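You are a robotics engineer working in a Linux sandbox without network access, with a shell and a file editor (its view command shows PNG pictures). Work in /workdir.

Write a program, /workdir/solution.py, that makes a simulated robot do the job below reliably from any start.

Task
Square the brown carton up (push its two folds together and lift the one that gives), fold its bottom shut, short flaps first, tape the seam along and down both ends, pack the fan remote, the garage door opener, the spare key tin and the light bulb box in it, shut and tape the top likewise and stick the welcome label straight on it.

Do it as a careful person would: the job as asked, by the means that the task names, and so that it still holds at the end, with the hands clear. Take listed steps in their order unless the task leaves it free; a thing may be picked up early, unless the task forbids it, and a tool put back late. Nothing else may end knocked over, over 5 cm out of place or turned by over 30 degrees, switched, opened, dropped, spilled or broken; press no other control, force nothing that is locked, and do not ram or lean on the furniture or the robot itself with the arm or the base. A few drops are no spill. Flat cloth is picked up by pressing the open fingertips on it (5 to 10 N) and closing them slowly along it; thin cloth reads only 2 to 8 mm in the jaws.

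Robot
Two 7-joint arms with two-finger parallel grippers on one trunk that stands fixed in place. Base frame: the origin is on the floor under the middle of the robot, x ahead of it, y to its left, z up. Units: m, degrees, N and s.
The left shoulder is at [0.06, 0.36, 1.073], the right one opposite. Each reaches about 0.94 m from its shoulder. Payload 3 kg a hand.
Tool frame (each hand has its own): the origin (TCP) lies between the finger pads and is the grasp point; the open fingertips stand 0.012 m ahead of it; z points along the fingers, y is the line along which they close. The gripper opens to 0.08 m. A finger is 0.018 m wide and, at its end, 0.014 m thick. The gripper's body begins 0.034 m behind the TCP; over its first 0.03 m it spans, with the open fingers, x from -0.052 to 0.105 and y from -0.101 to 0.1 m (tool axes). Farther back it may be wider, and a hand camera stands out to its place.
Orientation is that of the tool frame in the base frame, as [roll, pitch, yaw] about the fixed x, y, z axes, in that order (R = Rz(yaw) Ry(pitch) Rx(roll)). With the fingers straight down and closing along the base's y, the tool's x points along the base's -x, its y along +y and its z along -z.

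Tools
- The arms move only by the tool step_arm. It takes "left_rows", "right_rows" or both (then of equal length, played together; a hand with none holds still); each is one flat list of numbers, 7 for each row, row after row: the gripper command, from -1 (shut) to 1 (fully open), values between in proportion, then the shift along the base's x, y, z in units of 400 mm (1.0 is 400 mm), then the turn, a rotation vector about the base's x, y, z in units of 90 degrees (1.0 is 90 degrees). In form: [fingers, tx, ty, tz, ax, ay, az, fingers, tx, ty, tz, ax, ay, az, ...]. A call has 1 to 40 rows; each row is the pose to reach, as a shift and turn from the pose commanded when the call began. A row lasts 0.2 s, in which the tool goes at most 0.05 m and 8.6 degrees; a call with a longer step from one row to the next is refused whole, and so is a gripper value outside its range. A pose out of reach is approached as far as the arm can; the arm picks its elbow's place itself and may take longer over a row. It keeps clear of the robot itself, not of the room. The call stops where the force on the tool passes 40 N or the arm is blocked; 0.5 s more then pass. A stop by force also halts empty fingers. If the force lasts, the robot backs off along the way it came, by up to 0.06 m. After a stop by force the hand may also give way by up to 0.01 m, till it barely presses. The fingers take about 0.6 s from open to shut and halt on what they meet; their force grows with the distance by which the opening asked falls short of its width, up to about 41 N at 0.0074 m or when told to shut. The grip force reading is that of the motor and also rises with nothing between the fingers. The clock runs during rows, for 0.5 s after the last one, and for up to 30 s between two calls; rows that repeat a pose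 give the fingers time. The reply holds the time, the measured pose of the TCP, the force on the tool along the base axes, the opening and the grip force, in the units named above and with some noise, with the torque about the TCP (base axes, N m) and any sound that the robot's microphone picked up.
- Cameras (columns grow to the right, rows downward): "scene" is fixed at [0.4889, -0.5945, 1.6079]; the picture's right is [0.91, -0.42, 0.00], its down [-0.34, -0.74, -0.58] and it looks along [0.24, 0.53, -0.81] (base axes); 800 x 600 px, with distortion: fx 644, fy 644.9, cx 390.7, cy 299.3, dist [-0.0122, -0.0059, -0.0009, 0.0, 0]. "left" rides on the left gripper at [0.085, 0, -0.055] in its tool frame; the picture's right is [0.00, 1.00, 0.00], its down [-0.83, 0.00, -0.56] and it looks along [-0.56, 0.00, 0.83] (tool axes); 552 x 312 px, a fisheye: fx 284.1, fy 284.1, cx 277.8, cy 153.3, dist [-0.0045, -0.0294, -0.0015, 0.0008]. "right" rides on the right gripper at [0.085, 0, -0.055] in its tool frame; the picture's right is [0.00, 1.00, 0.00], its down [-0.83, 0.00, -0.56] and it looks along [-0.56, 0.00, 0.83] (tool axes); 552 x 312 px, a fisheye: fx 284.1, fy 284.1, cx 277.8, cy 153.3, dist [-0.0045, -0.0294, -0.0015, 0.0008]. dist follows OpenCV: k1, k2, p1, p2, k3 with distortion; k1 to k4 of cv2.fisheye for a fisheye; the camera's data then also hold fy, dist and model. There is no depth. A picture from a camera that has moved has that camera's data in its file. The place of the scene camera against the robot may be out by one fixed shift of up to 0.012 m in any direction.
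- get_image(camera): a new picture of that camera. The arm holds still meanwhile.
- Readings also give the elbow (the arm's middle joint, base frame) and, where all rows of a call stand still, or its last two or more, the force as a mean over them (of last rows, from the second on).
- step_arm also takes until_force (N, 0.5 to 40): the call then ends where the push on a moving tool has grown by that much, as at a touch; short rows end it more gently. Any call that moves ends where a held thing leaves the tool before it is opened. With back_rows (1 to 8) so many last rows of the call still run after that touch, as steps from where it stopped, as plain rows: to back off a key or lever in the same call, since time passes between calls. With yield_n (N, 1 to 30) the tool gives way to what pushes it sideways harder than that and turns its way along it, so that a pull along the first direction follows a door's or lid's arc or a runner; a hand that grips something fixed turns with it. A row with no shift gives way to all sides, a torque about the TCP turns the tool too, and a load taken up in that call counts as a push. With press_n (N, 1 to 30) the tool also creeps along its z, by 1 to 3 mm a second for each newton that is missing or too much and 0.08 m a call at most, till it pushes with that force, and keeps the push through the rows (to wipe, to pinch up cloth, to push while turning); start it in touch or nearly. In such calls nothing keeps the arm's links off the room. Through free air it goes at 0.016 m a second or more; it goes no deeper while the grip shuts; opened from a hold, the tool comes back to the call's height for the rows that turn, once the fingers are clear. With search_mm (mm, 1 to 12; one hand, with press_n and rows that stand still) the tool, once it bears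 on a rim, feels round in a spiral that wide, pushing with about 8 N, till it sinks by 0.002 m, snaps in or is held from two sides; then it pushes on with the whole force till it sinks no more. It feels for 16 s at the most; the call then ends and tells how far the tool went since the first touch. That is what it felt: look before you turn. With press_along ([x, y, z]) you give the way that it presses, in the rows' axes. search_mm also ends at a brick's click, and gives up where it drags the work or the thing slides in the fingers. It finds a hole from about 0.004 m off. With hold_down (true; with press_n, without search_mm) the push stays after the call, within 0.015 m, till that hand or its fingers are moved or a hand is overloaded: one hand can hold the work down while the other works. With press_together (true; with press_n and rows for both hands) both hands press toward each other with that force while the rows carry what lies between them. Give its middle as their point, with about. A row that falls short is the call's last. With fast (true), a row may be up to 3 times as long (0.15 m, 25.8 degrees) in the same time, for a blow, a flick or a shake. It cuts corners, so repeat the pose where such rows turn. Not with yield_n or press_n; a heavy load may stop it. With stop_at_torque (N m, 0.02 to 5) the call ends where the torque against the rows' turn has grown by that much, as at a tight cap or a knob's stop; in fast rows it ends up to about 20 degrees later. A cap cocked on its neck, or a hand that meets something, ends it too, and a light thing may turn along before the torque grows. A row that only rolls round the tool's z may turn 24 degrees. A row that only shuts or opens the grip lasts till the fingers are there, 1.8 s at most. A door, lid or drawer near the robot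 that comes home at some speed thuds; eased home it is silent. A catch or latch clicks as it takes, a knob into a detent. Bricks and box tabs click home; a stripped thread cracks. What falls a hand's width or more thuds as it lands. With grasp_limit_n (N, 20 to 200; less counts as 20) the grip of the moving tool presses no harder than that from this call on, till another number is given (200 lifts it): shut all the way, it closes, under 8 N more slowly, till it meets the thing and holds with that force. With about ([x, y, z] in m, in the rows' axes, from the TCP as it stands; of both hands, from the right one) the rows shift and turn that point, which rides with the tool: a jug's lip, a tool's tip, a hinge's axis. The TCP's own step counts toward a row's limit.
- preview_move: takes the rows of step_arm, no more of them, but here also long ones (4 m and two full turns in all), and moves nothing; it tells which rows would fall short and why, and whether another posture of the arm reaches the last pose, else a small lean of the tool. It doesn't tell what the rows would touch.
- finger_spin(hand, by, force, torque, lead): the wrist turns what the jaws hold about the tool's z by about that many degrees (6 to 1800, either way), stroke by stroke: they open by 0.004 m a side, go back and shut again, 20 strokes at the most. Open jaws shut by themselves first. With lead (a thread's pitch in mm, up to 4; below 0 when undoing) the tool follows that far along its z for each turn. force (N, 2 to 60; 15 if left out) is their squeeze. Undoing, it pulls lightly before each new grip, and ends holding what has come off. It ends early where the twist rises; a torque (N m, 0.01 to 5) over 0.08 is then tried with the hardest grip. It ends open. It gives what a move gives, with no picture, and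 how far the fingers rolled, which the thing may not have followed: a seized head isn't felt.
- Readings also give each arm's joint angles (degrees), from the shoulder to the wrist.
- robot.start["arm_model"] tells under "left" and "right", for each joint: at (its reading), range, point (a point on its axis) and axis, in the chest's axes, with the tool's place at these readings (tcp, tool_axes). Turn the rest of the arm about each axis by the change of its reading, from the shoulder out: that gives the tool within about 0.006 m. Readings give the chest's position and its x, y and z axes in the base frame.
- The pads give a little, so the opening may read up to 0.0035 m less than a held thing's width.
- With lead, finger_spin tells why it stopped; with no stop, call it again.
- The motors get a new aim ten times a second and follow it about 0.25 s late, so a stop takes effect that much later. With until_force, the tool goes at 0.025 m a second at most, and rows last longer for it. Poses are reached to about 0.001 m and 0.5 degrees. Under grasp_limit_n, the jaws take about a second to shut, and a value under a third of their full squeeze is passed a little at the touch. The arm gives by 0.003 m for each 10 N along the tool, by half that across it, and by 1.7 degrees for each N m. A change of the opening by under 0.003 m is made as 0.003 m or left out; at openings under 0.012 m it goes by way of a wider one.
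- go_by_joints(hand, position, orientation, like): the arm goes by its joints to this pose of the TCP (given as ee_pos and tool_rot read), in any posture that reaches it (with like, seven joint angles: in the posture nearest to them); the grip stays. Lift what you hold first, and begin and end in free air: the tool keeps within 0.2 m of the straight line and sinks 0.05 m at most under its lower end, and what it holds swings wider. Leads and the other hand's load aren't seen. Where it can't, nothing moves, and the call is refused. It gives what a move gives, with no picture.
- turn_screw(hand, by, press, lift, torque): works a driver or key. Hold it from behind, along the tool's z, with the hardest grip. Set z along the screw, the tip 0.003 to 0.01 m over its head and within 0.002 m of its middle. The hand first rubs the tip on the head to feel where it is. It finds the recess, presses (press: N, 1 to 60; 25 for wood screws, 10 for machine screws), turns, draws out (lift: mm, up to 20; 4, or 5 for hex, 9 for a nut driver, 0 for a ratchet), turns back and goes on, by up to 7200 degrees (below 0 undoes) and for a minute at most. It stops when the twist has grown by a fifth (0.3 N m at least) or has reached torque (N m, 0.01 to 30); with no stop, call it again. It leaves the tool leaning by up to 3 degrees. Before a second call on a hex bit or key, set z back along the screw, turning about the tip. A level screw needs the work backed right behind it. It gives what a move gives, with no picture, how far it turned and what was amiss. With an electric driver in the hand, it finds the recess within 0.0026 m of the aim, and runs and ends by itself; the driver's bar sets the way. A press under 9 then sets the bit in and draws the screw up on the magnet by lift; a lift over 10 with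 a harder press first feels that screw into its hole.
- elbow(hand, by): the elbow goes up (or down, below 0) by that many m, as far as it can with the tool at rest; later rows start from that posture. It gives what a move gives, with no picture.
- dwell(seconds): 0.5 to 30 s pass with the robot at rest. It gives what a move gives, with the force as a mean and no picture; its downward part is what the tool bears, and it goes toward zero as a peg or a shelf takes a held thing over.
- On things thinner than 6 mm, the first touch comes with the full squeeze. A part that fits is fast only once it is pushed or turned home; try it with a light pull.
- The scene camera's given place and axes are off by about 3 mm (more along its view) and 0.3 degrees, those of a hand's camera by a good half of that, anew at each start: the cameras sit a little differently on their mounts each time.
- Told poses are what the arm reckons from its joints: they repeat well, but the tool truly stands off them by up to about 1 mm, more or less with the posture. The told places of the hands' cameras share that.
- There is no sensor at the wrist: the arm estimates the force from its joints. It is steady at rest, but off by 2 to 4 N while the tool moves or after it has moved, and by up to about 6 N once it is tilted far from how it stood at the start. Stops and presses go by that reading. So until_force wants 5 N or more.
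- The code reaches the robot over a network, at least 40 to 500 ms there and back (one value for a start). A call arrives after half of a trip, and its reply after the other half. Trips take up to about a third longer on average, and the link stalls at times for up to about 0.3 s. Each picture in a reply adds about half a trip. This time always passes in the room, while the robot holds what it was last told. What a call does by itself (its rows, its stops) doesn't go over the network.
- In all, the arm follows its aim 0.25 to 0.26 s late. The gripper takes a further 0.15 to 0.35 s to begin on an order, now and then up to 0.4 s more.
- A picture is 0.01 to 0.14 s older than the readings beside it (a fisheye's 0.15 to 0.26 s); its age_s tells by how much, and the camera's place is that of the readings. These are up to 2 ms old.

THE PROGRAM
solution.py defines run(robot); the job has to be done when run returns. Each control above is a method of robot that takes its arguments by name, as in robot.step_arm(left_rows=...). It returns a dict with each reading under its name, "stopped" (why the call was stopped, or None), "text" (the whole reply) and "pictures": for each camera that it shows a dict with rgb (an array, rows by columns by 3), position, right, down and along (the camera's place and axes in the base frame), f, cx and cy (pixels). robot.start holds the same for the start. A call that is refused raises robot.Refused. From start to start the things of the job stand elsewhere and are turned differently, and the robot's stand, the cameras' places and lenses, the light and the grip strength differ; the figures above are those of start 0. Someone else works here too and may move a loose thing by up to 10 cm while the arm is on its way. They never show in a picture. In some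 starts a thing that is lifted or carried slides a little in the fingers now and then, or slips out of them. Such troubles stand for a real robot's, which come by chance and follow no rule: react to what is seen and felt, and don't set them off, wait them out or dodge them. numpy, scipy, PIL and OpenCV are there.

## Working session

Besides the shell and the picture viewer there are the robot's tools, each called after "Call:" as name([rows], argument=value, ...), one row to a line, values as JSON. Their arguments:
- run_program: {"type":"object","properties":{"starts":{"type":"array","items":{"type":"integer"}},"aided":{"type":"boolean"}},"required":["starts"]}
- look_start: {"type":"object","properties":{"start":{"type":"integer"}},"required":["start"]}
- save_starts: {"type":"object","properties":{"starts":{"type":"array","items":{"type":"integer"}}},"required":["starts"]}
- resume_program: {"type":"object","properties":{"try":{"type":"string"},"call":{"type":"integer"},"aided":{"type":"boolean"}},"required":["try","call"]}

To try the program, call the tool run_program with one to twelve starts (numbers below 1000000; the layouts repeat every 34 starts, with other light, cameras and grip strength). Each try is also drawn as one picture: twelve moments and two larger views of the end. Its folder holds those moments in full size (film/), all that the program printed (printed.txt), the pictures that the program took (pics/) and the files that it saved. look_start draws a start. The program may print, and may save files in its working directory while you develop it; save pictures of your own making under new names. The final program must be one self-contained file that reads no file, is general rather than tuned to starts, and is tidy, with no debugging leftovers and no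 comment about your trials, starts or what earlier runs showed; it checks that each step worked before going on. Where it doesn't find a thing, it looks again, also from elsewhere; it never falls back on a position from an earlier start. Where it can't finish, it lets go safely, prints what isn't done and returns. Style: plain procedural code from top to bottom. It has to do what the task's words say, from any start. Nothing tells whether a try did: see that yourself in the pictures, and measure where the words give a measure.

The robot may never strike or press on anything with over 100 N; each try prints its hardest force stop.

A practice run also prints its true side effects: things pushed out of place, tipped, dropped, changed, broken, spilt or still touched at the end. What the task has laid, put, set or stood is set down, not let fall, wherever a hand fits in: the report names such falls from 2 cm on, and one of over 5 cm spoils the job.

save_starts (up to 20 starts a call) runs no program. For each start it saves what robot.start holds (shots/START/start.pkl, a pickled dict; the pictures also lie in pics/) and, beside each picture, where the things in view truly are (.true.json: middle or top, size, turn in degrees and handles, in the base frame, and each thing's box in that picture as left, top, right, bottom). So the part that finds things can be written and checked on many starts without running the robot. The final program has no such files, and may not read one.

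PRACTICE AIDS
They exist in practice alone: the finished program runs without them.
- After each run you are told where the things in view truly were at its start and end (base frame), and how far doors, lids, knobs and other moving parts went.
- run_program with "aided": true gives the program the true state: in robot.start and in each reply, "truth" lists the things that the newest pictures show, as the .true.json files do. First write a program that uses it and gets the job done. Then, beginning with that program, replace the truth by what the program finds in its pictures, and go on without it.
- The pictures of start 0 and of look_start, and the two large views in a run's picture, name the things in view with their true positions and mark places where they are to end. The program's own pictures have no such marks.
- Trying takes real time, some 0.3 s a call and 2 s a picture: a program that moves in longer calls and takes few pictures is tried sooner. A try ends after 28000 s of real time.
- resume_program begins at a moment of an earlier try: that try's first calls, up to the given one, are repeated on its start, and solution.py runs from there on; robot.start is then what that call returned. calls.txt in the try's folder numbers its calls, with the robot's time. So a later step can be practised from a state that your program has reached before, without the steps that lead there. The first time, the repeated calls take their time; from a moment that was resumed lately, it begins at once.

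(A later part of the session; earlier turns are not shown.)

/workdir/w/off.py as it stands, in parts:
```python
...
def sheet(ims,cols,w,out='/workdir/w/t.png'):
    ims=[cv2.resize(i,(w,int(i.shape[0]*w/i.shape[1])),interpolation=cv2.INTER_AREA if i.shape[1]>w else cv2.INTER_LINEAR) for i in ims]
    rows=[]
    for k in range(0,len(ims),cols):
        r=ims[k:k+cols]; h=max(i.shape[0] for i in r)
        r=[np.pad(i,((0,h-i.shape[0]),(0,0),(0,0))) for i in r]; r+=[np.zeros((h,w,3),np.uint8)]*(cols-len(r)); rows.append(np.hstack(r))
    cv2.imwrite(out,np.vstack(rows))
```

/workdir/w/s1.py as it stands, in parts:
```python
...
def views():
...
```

```bash
cd /workdir; cat w/p3_carton.py
```

```text
# ---------------------------------------------------------------- hands

SHOULDER = {"left": vec(0.06, 0.36, 1.073), "right": vec(0.06, -0.36, 1.073)}
SIDE = {"left": 1, "right": -1}
UPRIGHT_POSTURE = {"left": (25, 5, 5, 120, 0, 60, 0), "right": (25, 5, 5, 120, 0, 60, 0)}
POINTING_POSTURE = (60, 35, 10, 110, -112, 85, -45)
TAPING_POSTURE = (-10, 35, 10, 90, 80, 90, 60)


def wrist_for(hand, p, camera):
    """The last joint's angle with the fingers down at p and the camera toward the given direction."""
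    return wrap(SIDE[hand] * (yaw_of(camera) - 180 - yaw_of(p - SHOULDER[hand])) + 45) - 45


def easier(hand, p, axis):
    """Of the two directions of an axis, the one for the camera that is farther from the wrist's stops."""
    return min((axis, -axis), key=lambda camera: abs(wrist_for(hand, p, camera) + 45))


def way_to(hand, p, R, height):
    """Waypoints for a roughly downward hand to a pose, over the given height, the wrist turning its free way."""
    p0, R0 = S.aim[hand]
    high = max(height, min(p0[2], p[2]))
    a, b = at_height(p0, max(high, p0[2])), at_height(p, max(high, p[2]))
    twist = SIDE[hand] * (wrist_for(hand, b, R[:, 0]) - wrist_for(hand, a, R0[:, 0]))
    twist += yaw_of(b - SHOULDER[hand]) - yaw_of(a - SHOULDER[hand])
    middle = [((a + b) / 2, rot(UP, twist / 2) @ R0)] if abs(twist) > 120 and R0[2, 2] < -0.7 else []
    return [(a, R0), *middle, (b, R), (p, R)]


def reach(hand, p, R, height=1.05, opening=None):
    """Bring a roughly downward hand to a pose through free air."""
    way = way_to(hand, p, R, height)
    way[1] += (opening,)
    if not go(hand, *way, may_stop=True):
        shift(hand, UP * max(0.0, height - pose(hand)[0][2]))
        swing(hand, at_height(p, max(height, p[2])), R, (*UPRIGHT_POSTURE[hand][:6], wrist_for(hand, p, R[:, 0])))
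        go(hand, (p, R, opening))


def press(hand, newtons, along, *waypoints, hold=8, **options):
    return go(hand, *(waypoints or [(None,)]), press_n=newtons, press_along=along.tolist(), hold=hold, **options)


def watch_pose(hand, centre):
    """Where a hand waits, with its camera on the carton."""
    eye = at_height(centre, 1.22) + vec(-0.19, 0.31 * SIDE[hand], 0)
    return viewpoint(eye, at_height(centre, 0.93), -UP)


def stand_back(centre, hands=HANDS):
    """Raise the hands to where they watch the carton, each in its upright posture."""
    ways = {}
    for hand in hands:
        p, R = watch_pose(hand, centre)
        ways[hand] = [*way_to(hand, p, R, 1.08)[:-1], (p, R, 0.08)]
    move(**ways, may_stop=True)
    for hand in hands:
        p, R = watch_pose(hand, centre)
        like = (*UPRIGHT_POSTURE[hand][:6], wrist_for(hand, p, R[:, 0]))
        if np.abs(vec(*S.reading[hand + "_joint angles"]) - like).max() > 75 or np.linalg.norm(pose(hand)[0] - p) > 0.02:
            swing(hand, p, R, like)


# ---------------------------------------------------------------- tape gun

GUN_HEIGHT = 0.769
GUN_GRIP = (-0.04, -0.0175)     # on the handle, along and across the gun from its middle
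ROLLER = vec(-0.1825, -0.0335, 0)   # in the tool frame
ROLLER_RADIUS = 0.012


def gun_grip(centre, nose):
    return at_height(centre, GUN_HEIGHT) + nose * GUN_GRIP[0] + left_of(nose) * GUN_GRIP[1], frame(-UP, -nose)


def take_gun():
    for _ in range(4):
        p, R = gun_grip(*S.gun)
        reach("right", p + UP * 0.15, R, opening=0.08)
        S.gun = see_gun()
        p, R = gun_grip(*S.gun)
        if go("right", (p + UP * 0.06, R, 0.06), (p, R), step=0.02, may_stop=True):
            jaws("right", 0)
            if 0.018 < width("right") < 0.026 and shift("right", UP * 0.06, step=0.015, may_stop=True):
                return
        jaws("right", 0.06)
    raise Failed("the tape gun can't be gripped")


def put_gun(centre, nose):
    p, R = gun_grip(centre, nose)
    go("right", (at_height(p, S.aim["right"][0][2]), R), (p + UP * 0.012, R))
    go("right", (p,), step=0.004, hold=1)
    jaws("right", 0.06)
    shift("right", UP * 0.1)
    S.gun = centre, nose


# ---------------------------------------------------------------- squaring

FLAT_SPOT = vec(0.60, -0.38, 0)
FOLD_SPOT = vec(0.60, -0.32, 0)
TAPE_SPOT = vec(0.605, -0.24, 0)
PACK_SPOT = vec(0.60, -0.40, 0)
GUN_SPOT = vec(0.66, -0.80, 0)


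def fetch_flat():
    """Slide the flat carton under the fingertips to its spot, its folds to the left and right."""
    for _ in range(7):
        reach("right", *viewpoint(at_height(S.flat[0], 1.15) - X * 0.14, at_height(S.flat[0], TABLE), -X), opening=0.08)
        centre, along = S.flat = see_flat()
        turn = wrap(-90 - yaw_of(along))
        if np.linalg.norm(centre - FLAT_SPOT) < 0.02 and abs(turn) < 5:
            return
        R = frame(-UP, -left_of(along))
        reach("right", at_height(centre + along * 0.03, 0.775), R, height=0.9, opening=0.08)
        press("right", 10, -UP)
        z = S.aim["right"][0][2]
        way = [(at_height(FLAT_SPOT + rot(UP, t) @ along * 0.03, z), rot(UP, t) @ R) for t in np.linspace(0, turn, 4)]
        press("right", 10, -UP, *way, hold=1, step=0.01, turn=4)
        shift("right", UP * 0.04, step=0.01)
        S.flat = FLAT_SPOT, -Y
    raise Failed("the flat carton won't slide into place")


def square_up(level):
    """Push the folds together, lift the right one and take the walls well past square, as they spring back.

    The fold gives most easily when it is pushed at the height of its crease; level is the offset from there.
    """
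    centre, along = S.flat
    fold, hinge = centre - along * 0.19, centre + along * 0.03
    stop = at_height(fold - along * 0.011, TABLE + TIP + 0.003)

    def corner(angle):
        return at_height(hinge, 0.7435) + 0.16 * (along * cos(angle) + UP * sin(angle))

    def finger_at(tip, side, tilt):
        """The right hand, wide open, with its outer (1) or inner (-1) fingertip at a point."""
        R = frame(lean(-along, tilt), -left_of(along))
        return tip - side * 0.039 * (along * cos(tilt) - UP * sin(tilt)) - R[:, 2] * TIP, R, 0.078

    def lifter(angle, gap):
        return finger_at(corner(angle) + along * gap + UP * np.interp(angle, [40, 80], [level - 0.0005, -0.003]),
                         1, np.interp(angle, [40, 80], [10, 6]))

    def presser(angle, tilt=-8, clear=0.0):
        return finger_at(corner(angle) - along * np.interp(angle, [100, 135], [0.086, 0.078]) + UP * (clear + 0.001), -1, tilt)

    def backstop(angle):
        return (stop - along * max(0.0, 0.043 - 0.055 * cos(angle) / sin(angle)),)

    def push():
        return (idle - force("left")) @ along

    reach("left", stop - along * 0.012 + UP * 0.06, frame(-UP, -along), height=0.95, opening=0.04)
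    p, R, opening = lifter(2, 0.012)
    reach("right", p + UP * 0.06, R, height=0.9, opening=opening)
    move([(stop - along * 0.012 + UP * 0.004,)], [(p + UP * 0.004,)], step=0.015)
    move([(stop,)], [lifter(2, 0.004)], step=0.004, hold=1)
    gap, idle = 0.004, force("left")
    for angle, newtons in ((2, 9), (4.5, 23)):
        while push() < newtons and gap > -0.036:
            gap -= 0.004
            go("right", lifter(angle, gap + 0.004), lifter(angle, gap), step=0.003, touch=True)
        rb(f'push {gap:.3f}')
    gave = push() > 15 and go("right", *(lifter(a, np.interp(a, [6, 22], [gap, -0.010])) for a in range(6, 39, 2)),
                              step=0.008, touch=True, may_stop=True) and push() < 15
    rb(f'gave {gave}')
    if not gave:
        go("right", lifter(2, 0.0), lifter(2, 0.02), step=0.008, may_stop=True)
        move([(stop - along * 0.012,), (stop - along * 0.012 + UP * 0.1,)], [(None,), (p + UP * 0.1,)], may_stop=True)
        return False
    angles = range(40, 101, 4)
    move([backstop(a) for a in angles], [lifter(a, -0.010) for a in angles], step=0.008, touch=HANDS); rb(100)
    go("right", presser(100, 6), presser(100), step=0.004, turn=4, touch=True)
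    aside = backstop(100)[0] - along * 0.015
    go("left", (aside + UP * 0.01,), (aside + UP * 0.12 - along * 0.02,), (at_height(fold - along * 0.24, 1.04),))
    go("right", *(presser(a) for a in range(103, 120, 3)), step=0.008, touch=True)
    go("right", *(presser(a) for a in range(121, 134, 3)), step=0.008, touch=True); rb(133)
    wait(8)
    go("right", *(presser(a, clear=0.006 + (133 - a) * 0.0007) for a in range(128, 90, -6)), step=0.012)
    shift("right", UP * 0.08)
    S.tube = hinge - along * 0.108, along
    return True


# ---------------------------------------------------------------- turning the carton over

HALF_LENGTH, HALF_WIDTH = 0.11375, 0.0835
FLAP = 0.082
BOTTOM_RIM, TOP_RIM = 0.922, 0.843      # height of the long flaps' creases, with that face up


def roll(grip, half, across, angle, to):
    """Clamp the carton between both hands at grip, roll it a quarter turn away about that line and set it down."""
    def hands(point, turn, out):
        poses = []
        for hand in HANDS:
            R = rot(across, turn) @ frame(-SIDE[hand] * across, UP) @ rot(Y, -15)
            poses.append((point + SIDE[hand] * across * (half + out + 0.0015) - R[:, 2] * TIP, R, 0.04))
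        return poses

    def both(*stations, **options):
        move(*zip(*(hands(*station) for station in stations)), **options); print('   err', *[np.round((pose(h)[0] - q[0]) * 1000) for h, q in zip(HANDS, hands(*stations[-1]))], end=''); qq()

    both((grip + UP * 0.1, angle, 0.06), (grip, angle, 0.03))
    both((grip, angle, -0.005), step=0.006, hold=1, touch=HANDS)
    both((at_height(grip, 0.955), angle, -0.005), (at_height(to, 0.955), angle + 90, -0.005),
         (to + UP * 0.008, angle + 90, -0.005), step=0.02, turn=6, touch=HANDS)
    both((to, angle + 90, -0.005), step=0.004, hold=1, touch=HANDS)
    both((to, angle + 90, 0.012), (to + UP * 0.08, min(angle + 90, 20), 0.05), step=0.015)


def stand_tube_up():
    centre, along = S.tube
    away = left_of(along)
    roll(at_height(centre - away * 0.015, 0.864), HALF_LENGTH, -along, -35, at_height(FOLD_SPOT + away * 0.04, 0.886))


def turn_over():
    centre, along = S.box
    across = left_of(along)
    roll(at_height(centre - along * 0.04, 0.894), HALF_WIDTH, across, -45, at_height(PACK_SPOT + along * 0.05, 0.894))
    roll(at_height(PACK_SPOT - along * 0.005, 0.894), HALF_WIDTH, across, -90, at_height(PACK_SPOT + along * 0.04, 0.825))


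# ---------------------------------------------------------------- flaps

def fold_short_flaps(rim):
    """With the seam across, push both short flaps in and bend each far down, so that it springs back to level."""
    centre, along = S.box
    toward_robot = -left_of(along)

    def finger(hand, fold, up=0.0, back=0.0):
        inward = along * SIDE[hand]
        dip = np.interp(fold, [0, 60, 115, 170], [55, 50, 45, 82])
        rise = inward * sin(dip) + UP * cos(dip)
        R = frame(inward * cos(dip) - UP * sin(dip), toward_robot * cos(27) - rise * sin(27))
        flap, outside = inward * sin(fold) + UP * cos(fold), UP * sin(fold) - inward * cos(fold)
        thickness = 0.002 + 0.009 * abs(R[:, 0] @ outside) + 0.014 * abs(R[:, 1] @ outside)
        tip = (at_height(centre - inward * (0.112 + back), rim - 0.004 + up) - toward_robot * 0.01
               + flap * np.interp(fold, [0, 90, 115], [0.06, 0.04, 0.035]) + outside * thickness)
        return tip - R[:, 2] * TIP, R, 0.0

    def both(*stations, **options):
        return move(*([finger(hand, *station) for station in stations] for hand in HANDS), **options)

    both((0, 0.06, 0.08), (0, 0, 0.02))
    both(*((fold,) for fold in range(5, 116, 10)), step=0.01, touch=HANDS)
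    for hand in HANDS:
        go(hand, *(finger(hand, fold) for fold in np.linspace(115, 162, 8)), step=0.005, turn=5, touch=True)
        wait(6)
        go(hand, *(finger(hand, fold) for fold in np.linspace(162, 115, 6)), step=0.01, touch=True)
    both((100,), (85,), (85, 0.13), step=0.02)


def turn_box(rim, spot, yaw):
    """Pinch a standing long flap from above and slide the carton to a spot, its seam along yaw (0 or -90)."""
    centre, along = S.box

    def pinch(share, up=0.0):
        seam = rot(UP, share * wrap(yaw - yaw_of(along))) @ along
        return at_height(centre + (spot - centre) * share - left_of(seam) * 0.0815, rim + 0.066 + up), frame(-UP, -seam)

    reach("right", *pinch(0, 0.06), height=rim + 0.16, opening=0.05)
    go("right", pinch(0), step=0.02)
    jaws("right", 0)
    go("right", *map(pinch, np.linspace(0, 1, 15)[1:]), turn=6)
    jaws("right", 0.04)
    shift("right", UP * 0.09)


def crease_long_flaps(rim):
    """With the seam ahead, pinch each long flap from its near end and bend it over until it stays half shut."""
    centre, along = S.box
    across, ahead = left_of(along), frame(along, UP)

    def pinch(side, fold, out=0.0):
        bent = rot(along, side * fold)
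        return at_height(centre + side * across * 0.0815 - along * (0.097 + out), rim) + bent @ UP * 0.07, bent @ ahead

    swing("left", at_height(centre - along * 0.15 + across * 0.3, 1.12), ahead, POINTING_POSTURE)
    for side in (1, -1):
        go("left", (*pinch(side, 0, 0.05), 0.04), pinch(side, 0), step=0.025)
        jaws("left", 0)
        go("left", *(pinch(side, fold) for fold in np.linspace(0, 72, 11)[1:]), hold=1, touch=True)
        wait(6)
        go("left", *(pinch(side, fold) for fold in (64, 56, 48, 42)))
        jaws("left", 0.02)
        go("left", pinch(side, 42, 0.05))
    go("left", (at_height(centre - along * 0.15, rim + 0.16),), (at_height(centre - along * 0.15 + across * 0.3, 1.15), ahead))
    swing("left", *watch_pose("left", centre), UPRIGHT_POSTURE["left"])


# ---------------------------------------------------------------- taping

def hold_flaps_shut(top):
    """Press both long flaps down with a finger each, and twist them against each other till the carton is square."""
    centre, along = S.box
    twist = np.clip(7 * S.skew, -20, 20)

    def fingers(turn, z):
        ahead = rot(UP, turn) @ along
        R = frame(lean(ahead, 35), ahead)
        return at_height(centre - along * 0.055, z) - R[:, 2] * TIP, R

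    reach("left", *fingers(-twist / 2, top + 0.1), height=top + 0.15, opening=0.08)
    go("left", fingers(-twist / 2, top + 0.014), step=0.015, touch=True)
    jaws("left", 0.028, touch=True)
    go("left", fingers(-twist / 2, top + 0.002), step=0.005, touch=True)
    press("left", 20, -UP)
    z = S.aim["left"][0][2] - TIP * cos(35)
    press("left", 20, -UP, fingers(twist / 2, z), turn=2, hold_down=True); rb('shut', 'left')


def hold_box_down(hand, top, ahead):
    """Press on the shut carton beside its long edge, so that it can't slide."""
    centre, along = S.box
    outward = SIDE[hand] * left_of(along)
    R = frame(lean(-outward, 35), outward)
    p = at_height(centre + along * ahead + outward * 0.064, top + 0.012) - R[:, 2] * TIP
    go(hand, (p + outward * 0.12 + UP * 0.1, R, 0.04), (p + outward * 0.02 + UP * 0.03,), (p,))
    press(hand, 25, -UP, hold_down=True); rb('held', hand); qq()


def tape_seam(top):
    """Roll the tape up the far end, along the seam and down the near end, and cut it."""
    centre, along = S.box
    across, roller = left_of(along), ROLLER.copy()

    def gun(place, tilt):
        R = frame(across, UP) @ rot(UP, -tilt)
        return place - R @ roller, R

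    def feel(face, outward):
        """Press the roller on a face and tell how far out it stands from where it was thought to be."""
        press("right", 8, -outward, hold=16, touch=True)
        p, R = pose("right")
        off = (p + R @ roller - face) @ outward - ROLLER_RADIUS; rb('feel %.4f' % off)
        need(abs(off) < 0.012, "the tape gun's roller doesn't meet the carton")
        return off

    def round_edge(edge, radius, bearings, tilts):
        return [gun(edge + radius * (UP * cos(b) + along * sin(b)), t) for b, t in zip(bearings, tilts)]

    def run_along(*waypoints, step=0.005, **options):
        go("right", *waypoints, step=step, turn=4, touch=True, **options); rb('run', 'right')

    far = at_height(centre + along * HALF_LENGTH, top)
    start = far + along * (ROLLER_RADIUS + 0.008) - UP * 0.055
    poised = gun(at_height(start - across * 0.24 - along * 0.13, 0.88), 0)
    go("right", (at_height(S.aim["right"][0], 0.95),), (poised[0] - across * 0.06,), poised); qq()
    hold_flaps_shut(top)
    go("right", gun(start - across * 0.15 + UP * 0.02, 0), gun(start - across * 0.05, 0), gun(start, 0)); qq()
    far = far + along * feel(far, along)
    run_along(gun(far + along * 0.005 - UP * 0.055, 0), gun(far + along * 0.005 - UP * 0.02, 0))
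    run_along(*round_edge(far, 0.007, range(90, -1, -18), [0] * 6), gun(far - along * 0.012 + UP * 0.008, 0))
    roller[0] -= feel(far, UP)
    run_along(gun(far - along * 0.05 + UP * 0.009, 0), step=0.008)
    shift("left", UP * 0.07)
    shift("left", across * 0.15)
    hold_box_down("left", top, -0.03)
    near = far - along * 2 * HALF_LENGTH
    run_along(gun(far - along * 0.14 + UP * 0.008, 20), gun(near + along * 0.008 + UP * 0.008, 45), step=0.008); qq()
    run_along(*round_edge(near - UP * 0.006, 0.0155, range(-10, -91, -20), range(47, 60, 3)),
              gun(near - along * 0.0155 - UP * 0.014, 60), hold=1); qq()
    near = near - along * feel(near, -along)
    end = near - along * 0.0075 - UP * 0.058
    run_along(gun(end + UP * 0.044, 60), gun(end, 60), step=0.004, hold=2); qq()
    S.heard = ""
    for tilt in (48, 40, 35, 30, 25):
        if "snap" not in S.heard:
            run_along(gun(end - along * 0.001, tilt), hold=1)
    shift("right", -along * 0.035, step=0.005)
    shift("left", UP * 0.06)
    go("right", gun(end - along * 0.04 - across * 0.15 + UP * 0.05, 30), poised, (poised[0] - across * 0.06, DOWN)); qq()


def return_gun(centre, nose):
    p, R = gun_grip(centre, nose)
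    go("right", (at_height(p, 0.95), R)); qq()
    put_gun(centre, nose)
```

```bash
cd /workdir; cat w/p4_pack.py w/p5_label.py; cat w/e_full.py; cat w/dw.py; cat mk.sh w/mk.sh 2>/dev/null
```

```text
# ---------------------------------------------------------------- packing

RELAY_SPOTS = [vec(x, -0.2, 0) for x in (0.6, 0.57, 0.64, 0.68)]
CARTON_FLOOR = 0.745
HAND_OFFSET = 0.016             # of the TCP from the carton's middle, when the hand is inside it

# In the order of packing: size, place across the carton, height above its floor, side of the hand's camera.
# They make a narrow pile in the middle, which leaves room for the short flaps to be bent in.
ITEMS = {
    "spare key tin": (vec(0.080, 0.050, 0.024), -0.041, 0.0, 1),
    "garage door opener": (vec(0.070, 0.045, 0.020), 0.046, 0.0, -1),
    "fan remote": (vec(0.105, 0.040, 0.020), -0.016, 0.024, 1),
    "light bulb box": (vec(0.085, 0.038, 0.038), -0.016, 0.044, 1),
}


def block(low, high, spacing=0.007):
    """Points that fill a block."""
    axes = [np.linspace(a, b, 1 + math.ceil((b - a) / spacing)) for a, b in zip(low, high)]
    return np.stack(np.meshgrid(*axes), -1).reshape(-1, 3)


def hand_points(opening):
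    """Points on the fingers, the gripper's body and its camera, in the tool frame."""
    finger = np.vstack([block((-0.009, 0, -0.008), (0.009, 0.014, TIP)), block((-0.01, 0, -0.034), (0.01, 0.027, -0.012))])
    finger += Y * opening / 2
    return np.vstack([finger, finger * (1, -1, 1), block((-0.032, -0.101, -0.09), (0.032, 0.101, -0.034), 0.014),
                      block((-0.052, -0.045, -0.09), (0.11, 0.045, -0.034), 0.014)])


def obstacles(besides):
    """What stands on the table, each as its middle, direction and size: feeder, label, leaflet, carton, items."""
    label, away = S.label
    things = [(label + away * 0.025, away, vec(0.118, 0.12, 0.075)), (label, away, vec(0.114, 0.076, 0.076)),
              (vec(S.far_side + 0.2, -0.25, 0), X, vec(0.2, 0.6, 0.4)), (*S.box, vec(0.235, 0.175, 0.19))]
    return things + [(*place, ITEMS[name][0]) for name, place in S.items.items() if name != besides]


def clearance(points, things):
    least = 1.0
    for centre, along, size in things:
        d = points - at_height(centre, TABLE)
        outside = np.column_stack([abs(d @ along) - size[0] / 2, abs(d @ left_of(along)) - size[1] / 2, d[:, 2] - size[2]])
        least = min(least, (np.linalg.norm(np.maximum(outside, 0), axis=1) + np.minimum(outside.max(1), 0)).min())
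    return least


def item_points(name, centre, along):
    half = ITEMS[name][0] / 2
    return at_height(centre, TABLE + half[2]) + block(-half, half, 0.012) @ np.array([along, left_of(along), UP])


def hand_for(p, R):
    """The hand that reaches a pose, the left by choice, or None."""
    for hand in HANDS if p[1] < 0.03 else HANDS[:1]:
        if -190 < wrist_for(hand, p, R[:, 0]) < 100 and 0.36 < np.linalg.norm(p - R[:, 2] * 0.23 - SHOULDER[hand]) < 0.775:
            return hand


def best_grip(name, centre, along):
    """The grip across an item's width that has most room around it: that room, and the pose."""
    size, things = ITEMS[name][0], obstacles(name)
    hand, options = hand_points(size[1] + 0.022), [(-1.0, -1.0, None, None)]
    for tilt, slide, camera in itertools.product((0, 15, -15, 30), (0, -0.15, 0.15, -0.27, 0.27), (along, -along)):
        R = frame(lean(camera, tilt), camera)
        p = at_height(centre + along * slide * size[0], TABLE + size[2] / 2 + 0.007)
        awkward = abs(tilt) * 1e-4 + abs(slide) * 0.01
        if hand_for(p, R) and options[-1][0] < 0.012 - awkward:
            room = clearance(p + hand @ R.T, things)
            options.append(max(options[-1], (min(room, 0.012) - awkward, room, p, R), key=lambda option: option[0]))
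    _, room, p, R = options[-1]
    return min(room, clearance(item_points(name, centre, along), things[:2]) + 0.002), p, R


def best_slide(name):
    """Where to press on a hemmed-in item with shut fingertips, and by how much to slide it to get a grip on it."""
    (centre, along), size, things = S.items[name], ITEMS[name][0], obstacles(name)
    hand, body = hand_points(0), item_points(name, centre, along)
    presses = []
    for yaw, tilt, slide in itertools.product(range(0, 360, 15), (0, 20, 35, 48), (0, -0.2, 0.2)):
        R = frame(lean(heading(yaw), tilt), heading(yaw))
        p = at_height(centre + along * slide * size[0], TABLE + size[2] + 0.009 * sin(tilt)) - R[:, 2] * TIP
        if hand_for(p, R):
            presses.append((min(clearance(p + hand @ R.T, things), 0.015) - tilt * 1e-4 - abs(slide) * 0.01, p, R))
    presses = sorted(presses, key=lambda option: -option[0])[:6]
    options, tight, shares = [], min(0.008, clearance(body, things) - 0.001), np.linspace(0, 1, 6)[1:]
    for distance, yaw in itertools.product((0.03, 0.055, 0.085, 0.12), range(0, 360, 20)):
        by = heading(yaw) * distance
        x, y, _ = centre + by
        if x > min(centre[0], 0.55) and y < S.left_side and clearance(np.vstack([body + by * k for k in shares]), things) > tight:
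            room = best_grip(name, centre + by, along)[0]
            if room == -1:
                room = -0.1 * x
            for score, p, R in presses:
                if hand_for(p + by, R):
                    free = min(score, clearance(np.vstack([p + by * k + hand @ R.T for k in shares[::2]]), things))
                    options.append((3 * free + min(room, 0.016) - distance * 0.03, free, room, p, R, by))
    need(options, f"the {name} is hemmed in")
    return max(options, key=lambda option: option[0])[1:]


def slide_item(name):
    _, _, p, R, by = best_slide(name)
    hand = min(hand_for(p, R), hand_for(p + by, R), key=lambda hand: hand != hand_for(p, R))
    make_way_for(hand)
    reach(hand, p + UP * 0.008, R, height=0.93, opening=0)
    press(hand, 8, -UP, hold=12)
    press(hand, 8, -UP, (S.aim[hand][0] + by,), hold=1, step=0.006)
    shift(hand, UP * 0.12)
    S.items[name] = S.items[name][0] + by, S.items[name][1]


def make_way_for(hand):
    """Draw the other hand back."""
    other = HANDS[hand == "left"]
    p = vec(0.42, 0.3 if other == "left" else -0.56, 1.12)
    if np.linalg.norm(S.aim[other][0] - p) > 0.02:
        reach(other, p, DOWN, opening=0.08)


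def grip_item(hand, name, p, R):
    """True when the item hangs in the fingers, a little above the table."""
    thickness = ITEMS[name][0][1]
    reach(hand, p + UP * 0.07, R, height=0.93, opening=thickness + 0.022)
    if go(hand, (p,), step=0.015, may_stop=True):
        jaws(hand, 0)
        if abs(width(hand) - thickness) < 0.005 and shift(hand, UP * 0.02, step=0.01, may_stop=True):
            return True
    jaws(hand, thickness + 0.022)
    shift(hand, UP * 0.1)
    return False


def relay(name):
    """Bring an item to a free spot beside the carton, where the right hand can take it as it needs to."""
    (centre, along), size = S.items[name], ITEMS[name][0]
    room, p, R = best_grip(name, centre, along)
    if room < 0.007:
        return slide_item(name)
    hand = hand_for(p, R)
    make_way_for(hand)
    if not grip_item(hand, name, p, R):
        return
    hand_at = hand_points(size[1] + 0.022) @ DOWN.T + UP * (TABLE + 0.017)
    spot = max(RELAY_SPOTS, key=lambda spot: min(0.01, clearance(
        np.vstack([spot + hand_at, item_points(name, spot, X)]), obstacles(name))))
    turns = [rot(UP, yaw - yaw_of(along)) for yaw in (0, 180)]
    turn = min(turns, key=lambda Q: -(Q @ R)[0, 2] + 0.01 * (Q @ R)[0, 0])
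    p, R = spot + turn @ (p - centre), turn @ R
    go(hand, *way_to(hand, p + UP * 0.015, R, 0.89))
    go(hand, (p + UP * 0.001,), step=0.005)
    jaws(hand, size[1] + 0.022)
    shift(hand, UP * 0.1)
    S.items[name] = spot, X


def put_in_carton(name):
    (centre, along), (size, place, level, side) = S.items[name], ITEMS[name]
    camera = along * np.sign(-along[0])
    height = min(size[2] + 0.002, 0.03)
    make_way_for("right")
    if not grip_item("right", name, at_height(centre - camera * (HAND_OFFSET + place * side), TABLE + height), frame(lean(camera, 10), camera)):
        return
    middle, seam = S.box
    camera = left_of(seam) * side
    R = frame(lean(camera, 10), camera)
    p = at_height(middle - camera * HAND_OFFSET, max(0.781, CARTON_FLOOR + level + height + 0.001))
    go("right", *way_to("right", at_height(p + camera * 0.021, 0.985), R, 0.985), (at_height(p + camera * 0.018, 0.935),), (at_height(p, 0.92),))
    go("right", (p + UP * 0.015,), step=0.012, hold=1); rb('low', 'right')
    go("right", (p,), step=0.005, hold=1); rb('in', 'right')
    jaws("right", size[1] + 0.016)
    go("right", (p + UP * 0.02,), (at_height(p, 0.93),), (at_height(p, 1.0),), step=0.015)
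# ---------------------------------------------------------------- label

LABEL_HEIGHT = 0.815
LABEL_LENGTH = 0.114
LABEL_PLACE = 0.04              # of its middle from the seam


def take_label():
    """Pinch the end of the label that juts out of the feeder and peel it off."""
    centre, away = S.label
    edge = at_height(centre - away * LABEL_LENGTH / 2, LABEL_HEIGHT)
    R = frame(lean(away, 55), left_of(away))

    def at(inward, up):
        return edge + away * inward + UP * up, R

    reach("left", *at(-0.06, 0.08), height=1.0, opening=0.03); qq()
    go("left", at(-0.03, 0.01), at(0.008, 0), at(0.0134, 0.017), step=0.008); rb('in', 'left'); qq()
    jaws("left", 0); rb('shut', 'left')
    go("left", at(0.009, 0.029), at(0, 0.048), at(-0.03, 0.078), at(-0.05, 0.13), step=0.006)


def stick_label(top):
    """Lay the label on the left flap, far end first, and rub it down."""
    centre, along = S.box
    across = left_of(along)
    end = at_height(centre + across * LABEL_PLACE + along * LABEL_LENGTH / 2, top)

    def laying(slopes, up=0.0):
        """The label with its far end on the carton, its thirds rising at these slopes."""
        p = end + UP * up + sum(n * (UP * sin(a) - along * cos(a)) for n, a in zip((0.038, 0.038, 0.03), slopes))
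        return p, frame(lean(along, 90 - slopes[2]), across)

    hold_box_down("right", top, 0.06)
    p, R = laying((55, 47, 32), 0.04)
    go("left", (at_height(S.aim["left"][0], p[2] + 0.02),), (p + UP * 0.02, R), (p, R)); qq()
    go("left", laying((55, 47, 32), -0.002), step=0.006, hold=1)
    go("left", laying((30, 35, 40)), laying((10, 25, 50)), laying((0, 8, 60)), step=0.006, hold=1); rb('laid'); qq()
    jaws("left", 0.016, hold=3)
    shift("left", -S.aim["left"][1][:, 2] * 0.08, step=0.006)
    R = frame(lean(along, 20), across)
    for inward in (0.019, 0.057, 0.095):
        p = end - along * inward - R[:, 2] * TIP
        go("left", (p + UP * 0.04, R, 0), (p + UP * 0.007,), step=0.02)
        press("left", 10, -UP); rb('rub', 'left')
        shift("left", UP * 0.04)
    shift("right", UP * 0.08)
def shut_face(rim, first_turn):
    if first_turn:
        turn_box(rim, FOLD_SPOT, 90); 
    see_box(rim, FOLD_SPOT, -90, 'open')
    fold_short_flaps(rim); see_box(rim, FOLD_SPOT, -90, 'short')
    turn_box(rim, TAPE_SPOT, 0); see_box(rim, TAPE_SPOT, 0, 'short')
    crease_long_flaps(rim); see_box(rim, TAPE_SPOT, 0, 'creased')
    take_gun(); keep('held', 'right'); tape_seam(rim + .002)
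def run(robot):
    begin(robot); survey(); truth_items()
    take_gun(); home = S.gun
    go('right', (vec(.6, -.7, 1.05), DOWN)); keep('park', 'right'); keep('park', 'scene')
    return_gun(GUN_SPOT, X)
    fetch_flat(); square_up()
    stand_back(S.tube[0]); [keep('tube', c) for c in HANDS]; snap('tube'); print('TUBE', S.tube)
    stand_tube_up()
    shut_face(BOTTOM_RIM, False); return_gun(GUN_SPOT, X)
    see_box(BOTTOM_RIM, TAPE_SPOT, 0, 'taped')
    turn_over(); see_box(TOP_RIM, PACK_SPOT, 0, 'open')
    for name in ITEMS:
        for k in range(5):
            see_item(name); print(name, S.items[name][0], round(yaw_of(S.items[name][1])))
            if S.items[name][0][1] < -.18: break
            relay(name)
        put_in_carton(name); del S.items[name]
        go('right', viewpoint(at_height(PACK_SPOT,1.12)-X*.03, at_height(PACK_SPOT,.76), -X)); T=keep('inside','right'); T={**keep('inside','scene'),**T}
        for n in ITEMS:
            if n in T and n not in S.items: print('    ',n,T[n]['centre'],T[n]['yaw'],T[n]['tilt'])
        S.box=box_true(T,0); print('   box',S.box[0],round(yaw_of(S.box[1]),1))
    shut_face(TOP_RIM, True); return_gun(*home)
    see_box(TOP_RIM, TAPE_SPOT, 0, 'taped'); see_label(); take_label(); keep('peeled', 'left'); stick_label(TOP_RIM+.002); see_box(TOP_RIM, TAPE_SPOT, 0, 'label')
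    ends(TOP_RIM)
    print('\n' * 1500)

# ======================================================== DEV ONLY
import pickle
np.set_printoptions(precision=4, suppress=True, linewidth=170)
_note = note
def note(reading):
    _note(reading)
    if reading is S.robot.start: return
    odd = [l for l in reading['text'].split('\n') if l.strip() and not any(l.startswith(k + ':') for k in reading) and not l.startswith(('stops so', 'taken'))]
    if reading['stopped']: print('   STOP', reading['stopped'][:150])
    if odd and 'as much as was asked' not in odd[0]: print('   !!', *[o[:220] for o in odd])
_move = move
def move(*a, **k):
    ok = False
    try:
        ok = _move(*a, **k); return ok
    finally:
        if not ok and not S.reading['stopped']: rb('   SHORT'); qq()
_begin = begin
def begin(robot):
    _begin(robot); S.T = {}
    for h in HANDS:
        if S.reading[h + '_finger_force'] > 8: S.opening[h] = 0
def picture(camera):
    r = S.robot.get_image(camera=camera)
    t = r.get('truth') or []
    if isinstance(t, dict): t = t.get('things', t)
    S.Tnow = {x['name']: x for x in t}; S.T.update(S.Tnow)
    return r['pictures'][camera]
def snap(name, c='scene', show=True):
    P = picture(c); cv2.imwrite(name + '.png', P['rgb'][..., ::-1]); T = S.Tnow; o = []
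    for k, v in T.items():
        if k.startswith('brown carton ') and 'now' in v: o.append(''.join(w[0] for w in k.split()[2:]) + '=%g' % v['now'])
    if 'brown carton' in T: v = T['brown carton']; o.append(f"C{v['centre']} y{v['yaw']} t{v['tilt']}")
    if show: print('  [%s]' % name, ' '.join(sorted(o)))
    return T
def rb(tag='', *hs):
    r = S.reading
    print(tag, 't%.0f' % r['clock'], *[f"|{h[0]} {np.round(r[h+'_ee_pos'],3).tolist()} F{r[h+'_force']} w{r[h+'_grip_width']}" for h in hs or HANDS])
def qq(*hs): print('  q', *[np.round(S.reading[h + '_joint angles']).astype(int).tolist() for h in hs or HANDS])
def tt(*names):
    for n in names:
        v = S.Tnow.get(n); print('  ', n, v and {k: v[k] for k in v if k not in ('name', 'box')})
def keep(tag, cam):
    P = picture(cam); S.nk = getattr(S, 'nk', 0) + 1
    Q = {k: v for k, v in P.items() if k != 'rgb'}; Q['png'] = cv2.imencode('.png', P['rgb'][..., ::-1])[1]
    Q.update(truth=S.Tnow, tag=tag, cam=cam, opening=width(cam) if cam != 'scene' else 0, poses={h: pose(h) for h in HANDS})
    pickle.dump(Q, open('v%03d_%s_%s.pkl' % (S.nk, tag.replace(' ', '-'), cam), 'wb')); return S.Tnow
def flat_true(T):
    if 'brown carton' in T:
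        v = T['brown carton']; e = heading(v['yaw']); return at_height(v['centre'], 0) + e * .08, e
    v = T['brown carton back wall']; e = -left_of(-vec(*v['axis'])); return at_height(v['centre'], 0) - e * .08, unit(e)
def see_flat(): return flat_true(keep('flat', 'right'))
def see_gun():
    v = keep('gun', 'right')['red tape gun']; return at_height(v['centre'], 0), heading(v['yaw'])
def survey():
    move(left=[(*viewpoint(vec(.44, .08, 1.2), vec(.63, .08, TABLE), -X), .08)], right=[(*viewpoint(vec(.44, -.42, 1.2), vec(.65, -.42, TABLE), -X), .08)]); qq()
    keep('survey', 'left'); keep('survey', 'right'); keep('survey', 'scene')
    S.flat = flat_true(S.T); v = S.T['red tape gun']; S.gun = at_height(v['centre'], 0), heading(v['yaw'])
    S.items = {n: (at_height(S.T[n]['centre'], 0), heading(S.T[n]['yaw'])) for n in ('fan remote', 'garage door opener', 'spare key tin', 'light bulb box')}
    v = S.T['welcome label']; S.label = at_height(v['centre'], 0), heading(v['yaw'] + 90)
def box_true(T, want):
    W = {k.split()[2]: v for k, v in T.items() if k.startswith('brown carton') and k.endswith('wall')}
    v = T['brown carton']; e = heading(v['yaw']); n = left_of(e)
    o = next(w for k, w in W.items()); c = at_height(v['centre'], 0)
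    c = c + n * .0815 * np.sign((at_height(o['centre'], 0) - c) @ n)
    e = e * np.sign(e @ heading(want))
    c = c + e * .0815 * sin(skew_true(T, e)) * np.sign((c - at_height(v['centre'], 0)) @ left_of(e))
    return c, e
def see_box(rim, spot, yaw, tag='box'):
    stand_back(spot)
    T = dict(keep(tag, 'left')); T.update(keep(tag, 'right')); T.update(keep(tag, 'scene'))
    S.box = box_true(T, yaw); S.skew = skew_true(T, S.box[1]); print('skew', S.skew, end=' '); print('BOX', S.box[0], round(yaw_of(S.box[1]), 1), end=''); state(T); qq()
def ends(top, tag='e'):
    c, e = S.box
    p, R = viewpoint(at_height(c - e * .22 + Y * .12, top + .03), at_height(c - e * .11, top - .03), -UP)
    go('left', (at_height(p, 1.1), R), (p, R), may_stop=True); snap(tag + 'near', 'left', 0); go('left', (at_height(p, 1.15), R), may_stop=True)
    p, R = viewpoint(at_height(c + e * .17 - Y * .17, top + .06), at_height(c + e * .11, top - .03), -UP)
    go('right', (at_height(p, 1.1), R), (p, R), may_stop=True); snap(tag + 'far', 'right', 0); go('right', (at_height(p, 1.15), R), may_stop=True)
def see_item(name):
    c = S.items[name][0]; hand = 'left' if c[1] > -.17 else 'right'; make_way_for(hand)
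    t = at_height(c, TABLE); back = unit(at_height(SHOULDER[hand] - t, 0))
    far = np.linalg.norm(at_height(SHOULDER[hand] - t, 0))
    reach(hand, *viewpoint(t + back * max(.12, far - .58) + UP * .27, t, back), height=1.0, opening=.08)
    T = keep('item-' + name.split()[-1], hand)
    for n in S.items:
        if n in T: S.items[n] = at_height(T[n]['centre'], 0), heading(T[n]['yaw'])
def truth_items():
    T = S.T
    S.items = {n: (at_height(T[n]['centre'], 0), heading(T[n]['yaw'])) for n in ITEMS}
    v = T['welcome label']; S.label = at_height(v['centre'], 0), heading(v['yaw'] + 90)
    P = np.array([c for c, _ in [*S.items.values(), S.label]]); S.far_side = max(.74, P[:, 0].max()); S.left_side = P[:, 1].max() + .03
def skew_true(T, e):
    for k, v in T.items():
        if k.startswith('brown carton') and k.endswith('wall') and 'now' in v: return round((90 - v['now'] if k.split()[2] != 'back' else v['now'] - 90) * (1 if v['centre'][2] > .83 else -1), 1)
    return 0
def see_label():
    c, d = S.label; t = at_height(c - d * .02, .815)
    reach('left', *viewpoint(t - d * .13 + UP * .23, t, -d), height=1.0, opening=.08)
    v = keep('label', 'left')['welcome label']; S.label = at_height(v['centre'], 0), heading(v['yaw'] + 90)
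def state(T):
    o = [''.join(w[0] for w in k.split()[2:]) + '=%g' % v['now'] for k, v in T.items() if k.startswith('brown carton ') and 'now' in v]
    print(' ', *sorted(o))
def guarded(f):
    def run(robot):
        import traceback
        try: f(robot)
        except Exception as e:
            print('FAILED', repr(e)[:200], [f'{x.name}:{x.lineno}' for x in traceback.extract_tb(e.__traceback__)][1:]); rb(); qq()
        print(' \n' * 1100)
    return run
#!/bin/bash
cd /workdir/w; parts=$(ls p[0-9]_*.py)
if [ "$1" = final ]; then for f in $parts; do cat $f; [ $f != $(echo $parts | awk '{print $NF}') ] && printf '\n\n'; done > ../solution.py; else (cat $parts dw.py ${1:-e1.py}; echo "run = guarded(run)") > ../solution.py; fi
python -m pyflakes ../solution.py 2>/dev/null | grep -v redefinition | head; python -c "import ast;ast.parse(open('/workdir/solution.py').read())"
```

```bash
cd /workdir; cat w/off.py w/s1.py w/pv.py w/pr.sh; ls runs; ls shots/0 shots/0/pics; cat shots/0/pics/000_scene.true.json | head -c 3000; du -sh runs; df -h . | tail -1
```

```text
import glob,json,pickle,sys,time
for f in sorted(glob.glob('/workdir/w/p[0-9]_*.py')): exec(compile(open(f).read(),f,'exec'))
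np.set_printoptions(precision=4,suppress=True,linewidth=170)
def start(s): return pickle.load(open(f'/workdir/shots/{s}/start.pkl','rb'))
def tru(s):
    T={}
    for c in ['scene','left','right']:
        for t in json.load(open(f'/workdir/shots/{s}/pics/000_{c}.true.json'))['things']: T[t['name']]=t
    return T
def load(f):
    Q=pickle.load(open(f,'rb')); Q['rgb']=cv2.imdecode(Q['png'],1)[...,::-1].copy(); return Q
def sheet(ims,cols,w,out='/workdir/w/t.png'):
    ims=[cv2.resize(i,(w,int(i.shape[0]*w/i.shape[1])),interpolation=cv2.INTER_AREA if i.shape[1]>w else cv2.INTER_LINEAR) for i in ims]
    rows=[]
    for k in range(0,len(ims),cols):
        r=ims[k:k+cols]; h=max(i.shape[0] for i in r)
        r=[np.pad(i,((0,h-i.shape[0]),(0,0),(0,0))) for i in r]; r+=[np.zeros((h,w,3),np.uint8)]*(cols-len(r)); rows.append(np.hstack(r))
    cv2.imwrite(out,np.vstack(rows))
exec(open('/workdir/w/off.py').read())
def views():
    for d in sorted(glob.glob('/workdir/runs/047_*')):
        s=int(d.split('start')[1])
        for f in sorted(glob.glob(d+'/pics/*.json')):
            if 'scene' in f or '000_' in f: continue
            Q=json.load(open(f)); Q={k:(np.array(v) if isinstance(v,list) else v) for k,v in Q.items()}
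            Q['rgb']=cv2.imread(f[:-5]+'.png')[...,::-1].copy(); Q['name']=f"{s}/{f.split('/')[-1][:-5]}"; yield s,Q
    for d in sorted(glob.glob('/workdir/runs/063_*')):
        s=int(d.split('start')[1])
        for f in sorted(glob.glob(d+'/v00[12]*')): Q=load(f); Q['name']=f"{s}/{f.split('/')[-1][:-4]}"; yield s,Q
if __name__=='__main__':
    V=list(views()); print(len(V),[q['name'] for s,q in V][:6],V[0][1].keys())
import sys,glob,pickle,cv2,numpy as np
def load(f):
    Q=pickle.load(open(f,'rb')); Q['rgb']=cv2.imdecode(Q['png'],1)[...,::-1].copy(); return Q
def sheet(ims,cols,w,out='/workdir/w/t.png'):
    ims=[cv2.resize(i,(w,int(i.shape[0]*w/i.shape[1])),interpolation=cv2.INTER_AREA if i.shape[1]>w else cv2.INTER_LINEAR) for i in ims]
    rows=[]
    for k in range(0,len(ims),cols):
        r=ims[k:k+cols]; h=max(i.shape[0] for i in r)
        r=[np.pad(i,((0,h-i.shape[0]),(0,0),(0,0))) for i in r]; r+=[np.zeros((h,w,3),np.uint8)]*(cols-len(r)); rows.append(np.hstack(r))
    cv2.imwrite(out,np.vstack(rows))
if __name__=='__main__':
    cols,w=int(sys.argv[1]),int(sys.argv[2]); ims=[]
    for f in sys.argv[3:]:
        i=load(f)['rgb'][...,::-1].copy() if f.endswith('pkl') else cv2.imread(f)
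        cv2.putText(i,f.split('/')[-1][:-4],(4,16),0,.55,(0,255,255),2); ims.append(i)
    sheet(ims,cols,w)
#!/bin/bash
# print the non-blank printed lines of a run (default: last)
d=$(ls -d /workdir/runs/${1:-*}* | tail -1); grep -v '^\s*$' $d/printed.txt | cut -c1-${W:-190}
002_start1
004_start1
005_start1
006_start19
007_start19
008_start19
009_start19
010_start19
011_start19
012_start19
013_start19
014_start19
015_start19
016_start19
017_start19
018_start19
019_start19
020_start19
021_start19
022_start19
023_start19
024_start19
025_start19
026_start19
027_start19
028_start19
029_start19
030_start19
031_start19
032_start19
033_start19
034_start19
035_start19
036_start19
037_start19
038_start19
039_start19
040_start19
041_start19
042_start19
043_start19
044_start19
045_start19
046_start19
047_start1
047_start12
047_start17
047_start24
047_start26
047_start3
047_start30
047_start5
047_start6
048_start2
049_start2
050_start2
051_start2
052_start2
053_start2
054_start2
055_start2
056_start2
057_start2
058_start2
059_start2
060_start2
061_start2
062_start2
063_start16
063_start24
063_start30
063_start4
064_start24
065_start30
066_start30
067_start24
068_start24
069_start24
070_start30
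071_start30
072_start30
shots/0:
pics
start.pkl

shots/0/pics:
000_left.json
000_left.png
000_left.true.json
000_right.json
000_right.png
000_right.true.json
000_scene.json
000_scene.png
000_scene.true.json
{"time_s": 0.0, "things": [{"name": "brown carton", "centre": [0.694, -0.146, 0.742], "size": [0.22, 0.101, 0.004], "yaw": -96.0, "tilt": 0, "foot_top_z": [0.74, 0.743]}, {"name": "fan remote", "centre": [0.654, 0.112, 0.75], "size": [0.105, 0.04, 0.02], "yaw": 140.0, "tilt": 0, "foot_top_z": [0.74, 0.76], "box": [272, 237, 337, 271]}, {"name": "brown carton inside", "top": [0.65, -0.141, 0.823], "size": [0.208, 0.148], "yaw": -96.0}, {"name": "garage door opener", "centre": [0.556, 0.174, 0.75], "size": [0.07, 0.045, 0.02], "yaw": 100.0, "tilt": 0, "foot_top_z": [0.74, 0.76], "box": [218, 227, 259, 267]}, {"name": "spare key tin", "centre": [0.659, 0.225, 0.752], "size": [0.08, 0.05, 0.024], "yaw": 6.0, "tilt": 0, "foot_top_z": [0.74, 0.764], "box": [259, 188, 310, 228]}, {"name": "light bulb box", "centre": [0.753, 0.131, 0.759], "size": [0.085, 0.038, 0.038], "yaw": 95.0, "tilt": 0, "foot_top_z": [0.74, 0.778], "box": [332, 198, 374, 252]}, {"name": "welcome label", "centre": [0.86, 0.104, 0.815], "size": [0.076, 0.114, 0.0], "yaw": -77.0, "tilt": 0, "foot_top_z": [0.814, 0.816], "box": [376, 167, 455, 222]}, {"name": "brown carton back bottom flap", "centre": [0.586, -0.295, 0.751], "handles": [[0.55, -0.327, 0.751]], "moves": "turns", "axis": [-0.11, -0.99, 0.0], "pivot": [0.626, -0.299, 0.751], "now": 0.0, "shut_open": [90.0, 0.0], "box": [312, 404, 414, 568]}, {"name": "brown carton right bottom flap", "centre": [0.586, -0.325, 0.745], "handles": [[0.557, -0.296, 0.744]], "moves": "turns", "axis": [0.11, 0.99, -0.03], "pivot": [0.627, -0.33, 0.745], "now": -0.0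, "shut_open": [90.0, 0.0], "box": [357, 548, 413, 568]}, {"name": "brown carton front bottom flap", "centre": [0.603, -0.136, 0.742], "handles": [[0.575, -0.097, 0.742]], "moves": "turns", "axis": [0.11, 0.99, 0.0], "pivot": [0.644, -0.14, 0.742], "now": 0.0, "shut_open": [90.0, 0.0], "box": [287, 333, 364, 454]}, {"name": "brown carton left bottom flap", "centre": [0.61, -0.106, 0.748], "handles": [[0.576, -0.128, 0.749]], "moves": "turns", "axis": [-0.11, -0.99, 0.03], "pivot": [0.651, -0.111, 0.748], "now": 0.0, "shut_open": [90.0, 0.0], "box": [290, 318, 367, 415]}, {"name": "brown carton back wall", "centre": [0.677, -0.305, 0.751], "moves": "turns", "axis": [-0.99, 0.11, 0.0], "pivot": [0.665, -0.414, 0.749], "now": 178.0, "shut_open": [90.0, 0.0], "box": [364, 382, 489, 551]}, {"name": "brown carton right wall", "centre": [0.673, -0.335, 0.745], "moves": "turns", "axis": [-0.99, 0.11, 0.0], "pivot": [0.682, -0.255, 0.743], "now": 2.0, "shut_open": [90.0, 0.0], "box": [417, 527, 485, 551]}, {"name": "brown carton left wall", "centre": [0.697, -0.116, 0.748], "moves": "turns", "axis": [-0.99, 0.11, 0.0], "pivot": [0.689, -0.195, 0.749], "now": 2.0, "shut_open": [90.0, 0.0], "box": [337, 302, 427, 400]}, {"name": "brown carton back top flap", "centre": [0.767, -0.315, 0.751], "handles": [[0.799, -0.318, 0.751]], "moves": "turns", "axis": [0.11, 0.99, 0.0], "pivot": [0.727, -0.31981M	runs
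/dev/vda        252G  2.5G   79G   4% /
```

```bash
cd /workdir; python - <<'E'
exec(open('w/s1.py').read().split("if __name__")[0])
V=list(views())
print([q['name'] for s,q in V])
sel=[q for s,q in V if '/v00' in q['name']]
sheet([q['rgb'][...,::-1] for q in sel],2,700)
E
ls runs/047_start3/pics runs/063_start30 runs/061_start2 runs/062_start2 runs/057_start2 | tr '\n' ' '
```

```text
['1/004_left', '1/005_right', '1/010_right', '1/012_left', '1/015_left', '1/017_left', '1/019_left', '1/021_left', '1/025_right', '12/002_left', '12/003_right', '12/008_left', '12/010_left', '12/013_left', '12/015_left', '12/018_left', '12/020_right', '17/002_left', '17/003_right', '17/007_left', '17/010_left', '17/012_left', '17/015_left', '17/018_left', '17/020_right', '24/004_left', '24/005_right', '24/008_left', '24/011_left', '24/013_left', '24/015_left', '24/017_left', '24/020_right', '26/004_left', '26/005_right', '26/010_right', '26/012_left', '26/015_left', '26/017_left', '26/019_left', '26/021_left', '26/025_right', '3/004_left', '3/005_right', '3/008_left', '3/011_left', '3/013_left', '3/016_left', '3/019_left', '3/021_right', '30/004_left', '30/005_right', '30/008_right', '30/011_left', '30/013_left', '30/015_left', '30/018_left', '30/021_left', '30/023_right', '5/004_left', '5/005_right', '5/008_left', '5/011_left', '5/013_left', '5/016_left', '5/019_left', '5/021_right', '6/002_left', '6/003_right', '6/006_left', '6/009_left', '6/011_left', '6/013_left', '6/016_left', '6/018_right', '16/v001_survey_left', '16/v002_survey_right', '24/v001_survey_left', '24/v002_survey_right', '30/v001_survey_left', '30/v002_survey_right', '4/v001_survey_left', '4/v002_survey_right']
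runs/047_start3/pics: 000_left.json 000_left.png 000_right.json 000_right.png 000_scene.json 000_scene.png 004_left.json 004_left.png 005_right.json 005_right.png 006_scene.json 006_scene.png 008_left.json 008_left.png 011_left.json 011_left.png 013_left.json 013_left.png 016_left.json 016_left.png 019_left.json 019_left.png 021_right.json 021_right.png  runs/057_start2: box10.png box13.png box3.png box6.png calls.txt efar.png enear.png film film.png near.png pics printed.txt side.png solution.py t5.png v001_box_left.pkl v002_box_right.pkl v003_box_scene.pkl v004_box_left.pkl v005_box_right.pkl v006_box_scene.pkl v007_gun_right.pkl v008_box_left.pkl v009_box_right.pkl v010_box_scene.pkl v011_box_left.pkl v012_box_right.pkl v013_box_scene.pkl wall.png  runs/061_start2: box20.png box23.png box26.png box29.png calls.txt film film.png pics printed.txt solution.py v001_item-tin_left.pkl v002_item-tin_left.pkl v003_item-tin_right.pkl v004_inside_right.pkl v005_inside_scene.pkl v006_item-opener_left.pkl v007_item-opener_right.pkl v008_inside_right.pkl v009_inside_scene.pkl v010_item-remote_left.pkl v011_item-remote_right.pkl v012_inside_right.pkl v013_inside_scene.pkl v014_item-box_left.pkl v015_item-box_right.pkl v016_inside_right.pkl v017_inside_scene.pkl v018_box_left.pkl v019_box_right.pkl v020_box_scene.pkl v021_box_left.pkl v022_box_right.pkl v023_box_scene.pkl v024_box_left.pkl v025_box_right.pkl v026_box_scene.pkl v027_box_left.pkl v028_box_right.pkl v029_box_scene.pkl  runs/062_start2: box10.png box14.png box3.png box7.png calls.txt efar.png enear.png film film.png l0.png l1.png l2.png l3.png near.png pics printed.txt solution.py t5.png v001_box_left.pkl v002_box_right.pkl v003_box_scene.pkl v004_gun_right.pkl v005_box_left.pkl v006_box_right.pkl v007_box_scene.pkl v008_box_left.pkl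 v009_box_right.pkl v010_box_scene.pkl v011_label_left.pkl v012_box_left.pkl v013_box_right.pkl v014_box_scene.pkl wall.png  runs/063_start30: calls.txt film film.png pics printed.txt solution.py tube.png v001_survey_left.pkl v002_survey_right.pkl v003_survey_scene.pkl v004_gun_right.pkl v005_park_right.pkl v006_park_scene.pkl v007_flat_right.pkl v008_flat_right.pkl v009_tube_left.pkl v010_tube_right.pkl v011_open_left.pkl v012_open_right.pkl v013_open_scene.pkl v014_short_left.pkl v015_short_right.pkl v016_short_scene.pkl v017_short_left.pkl v018_short_right.pkl v019_short_scene.pkl v020_creased_left.pkl v021_creased_right.pkl v022_creased_scene.pkl v023_gun_right.pkl v024_held_right.pkl v025_taped_left.pkl v026_taped_right.pkl v027_taped_scene.pkl 
```

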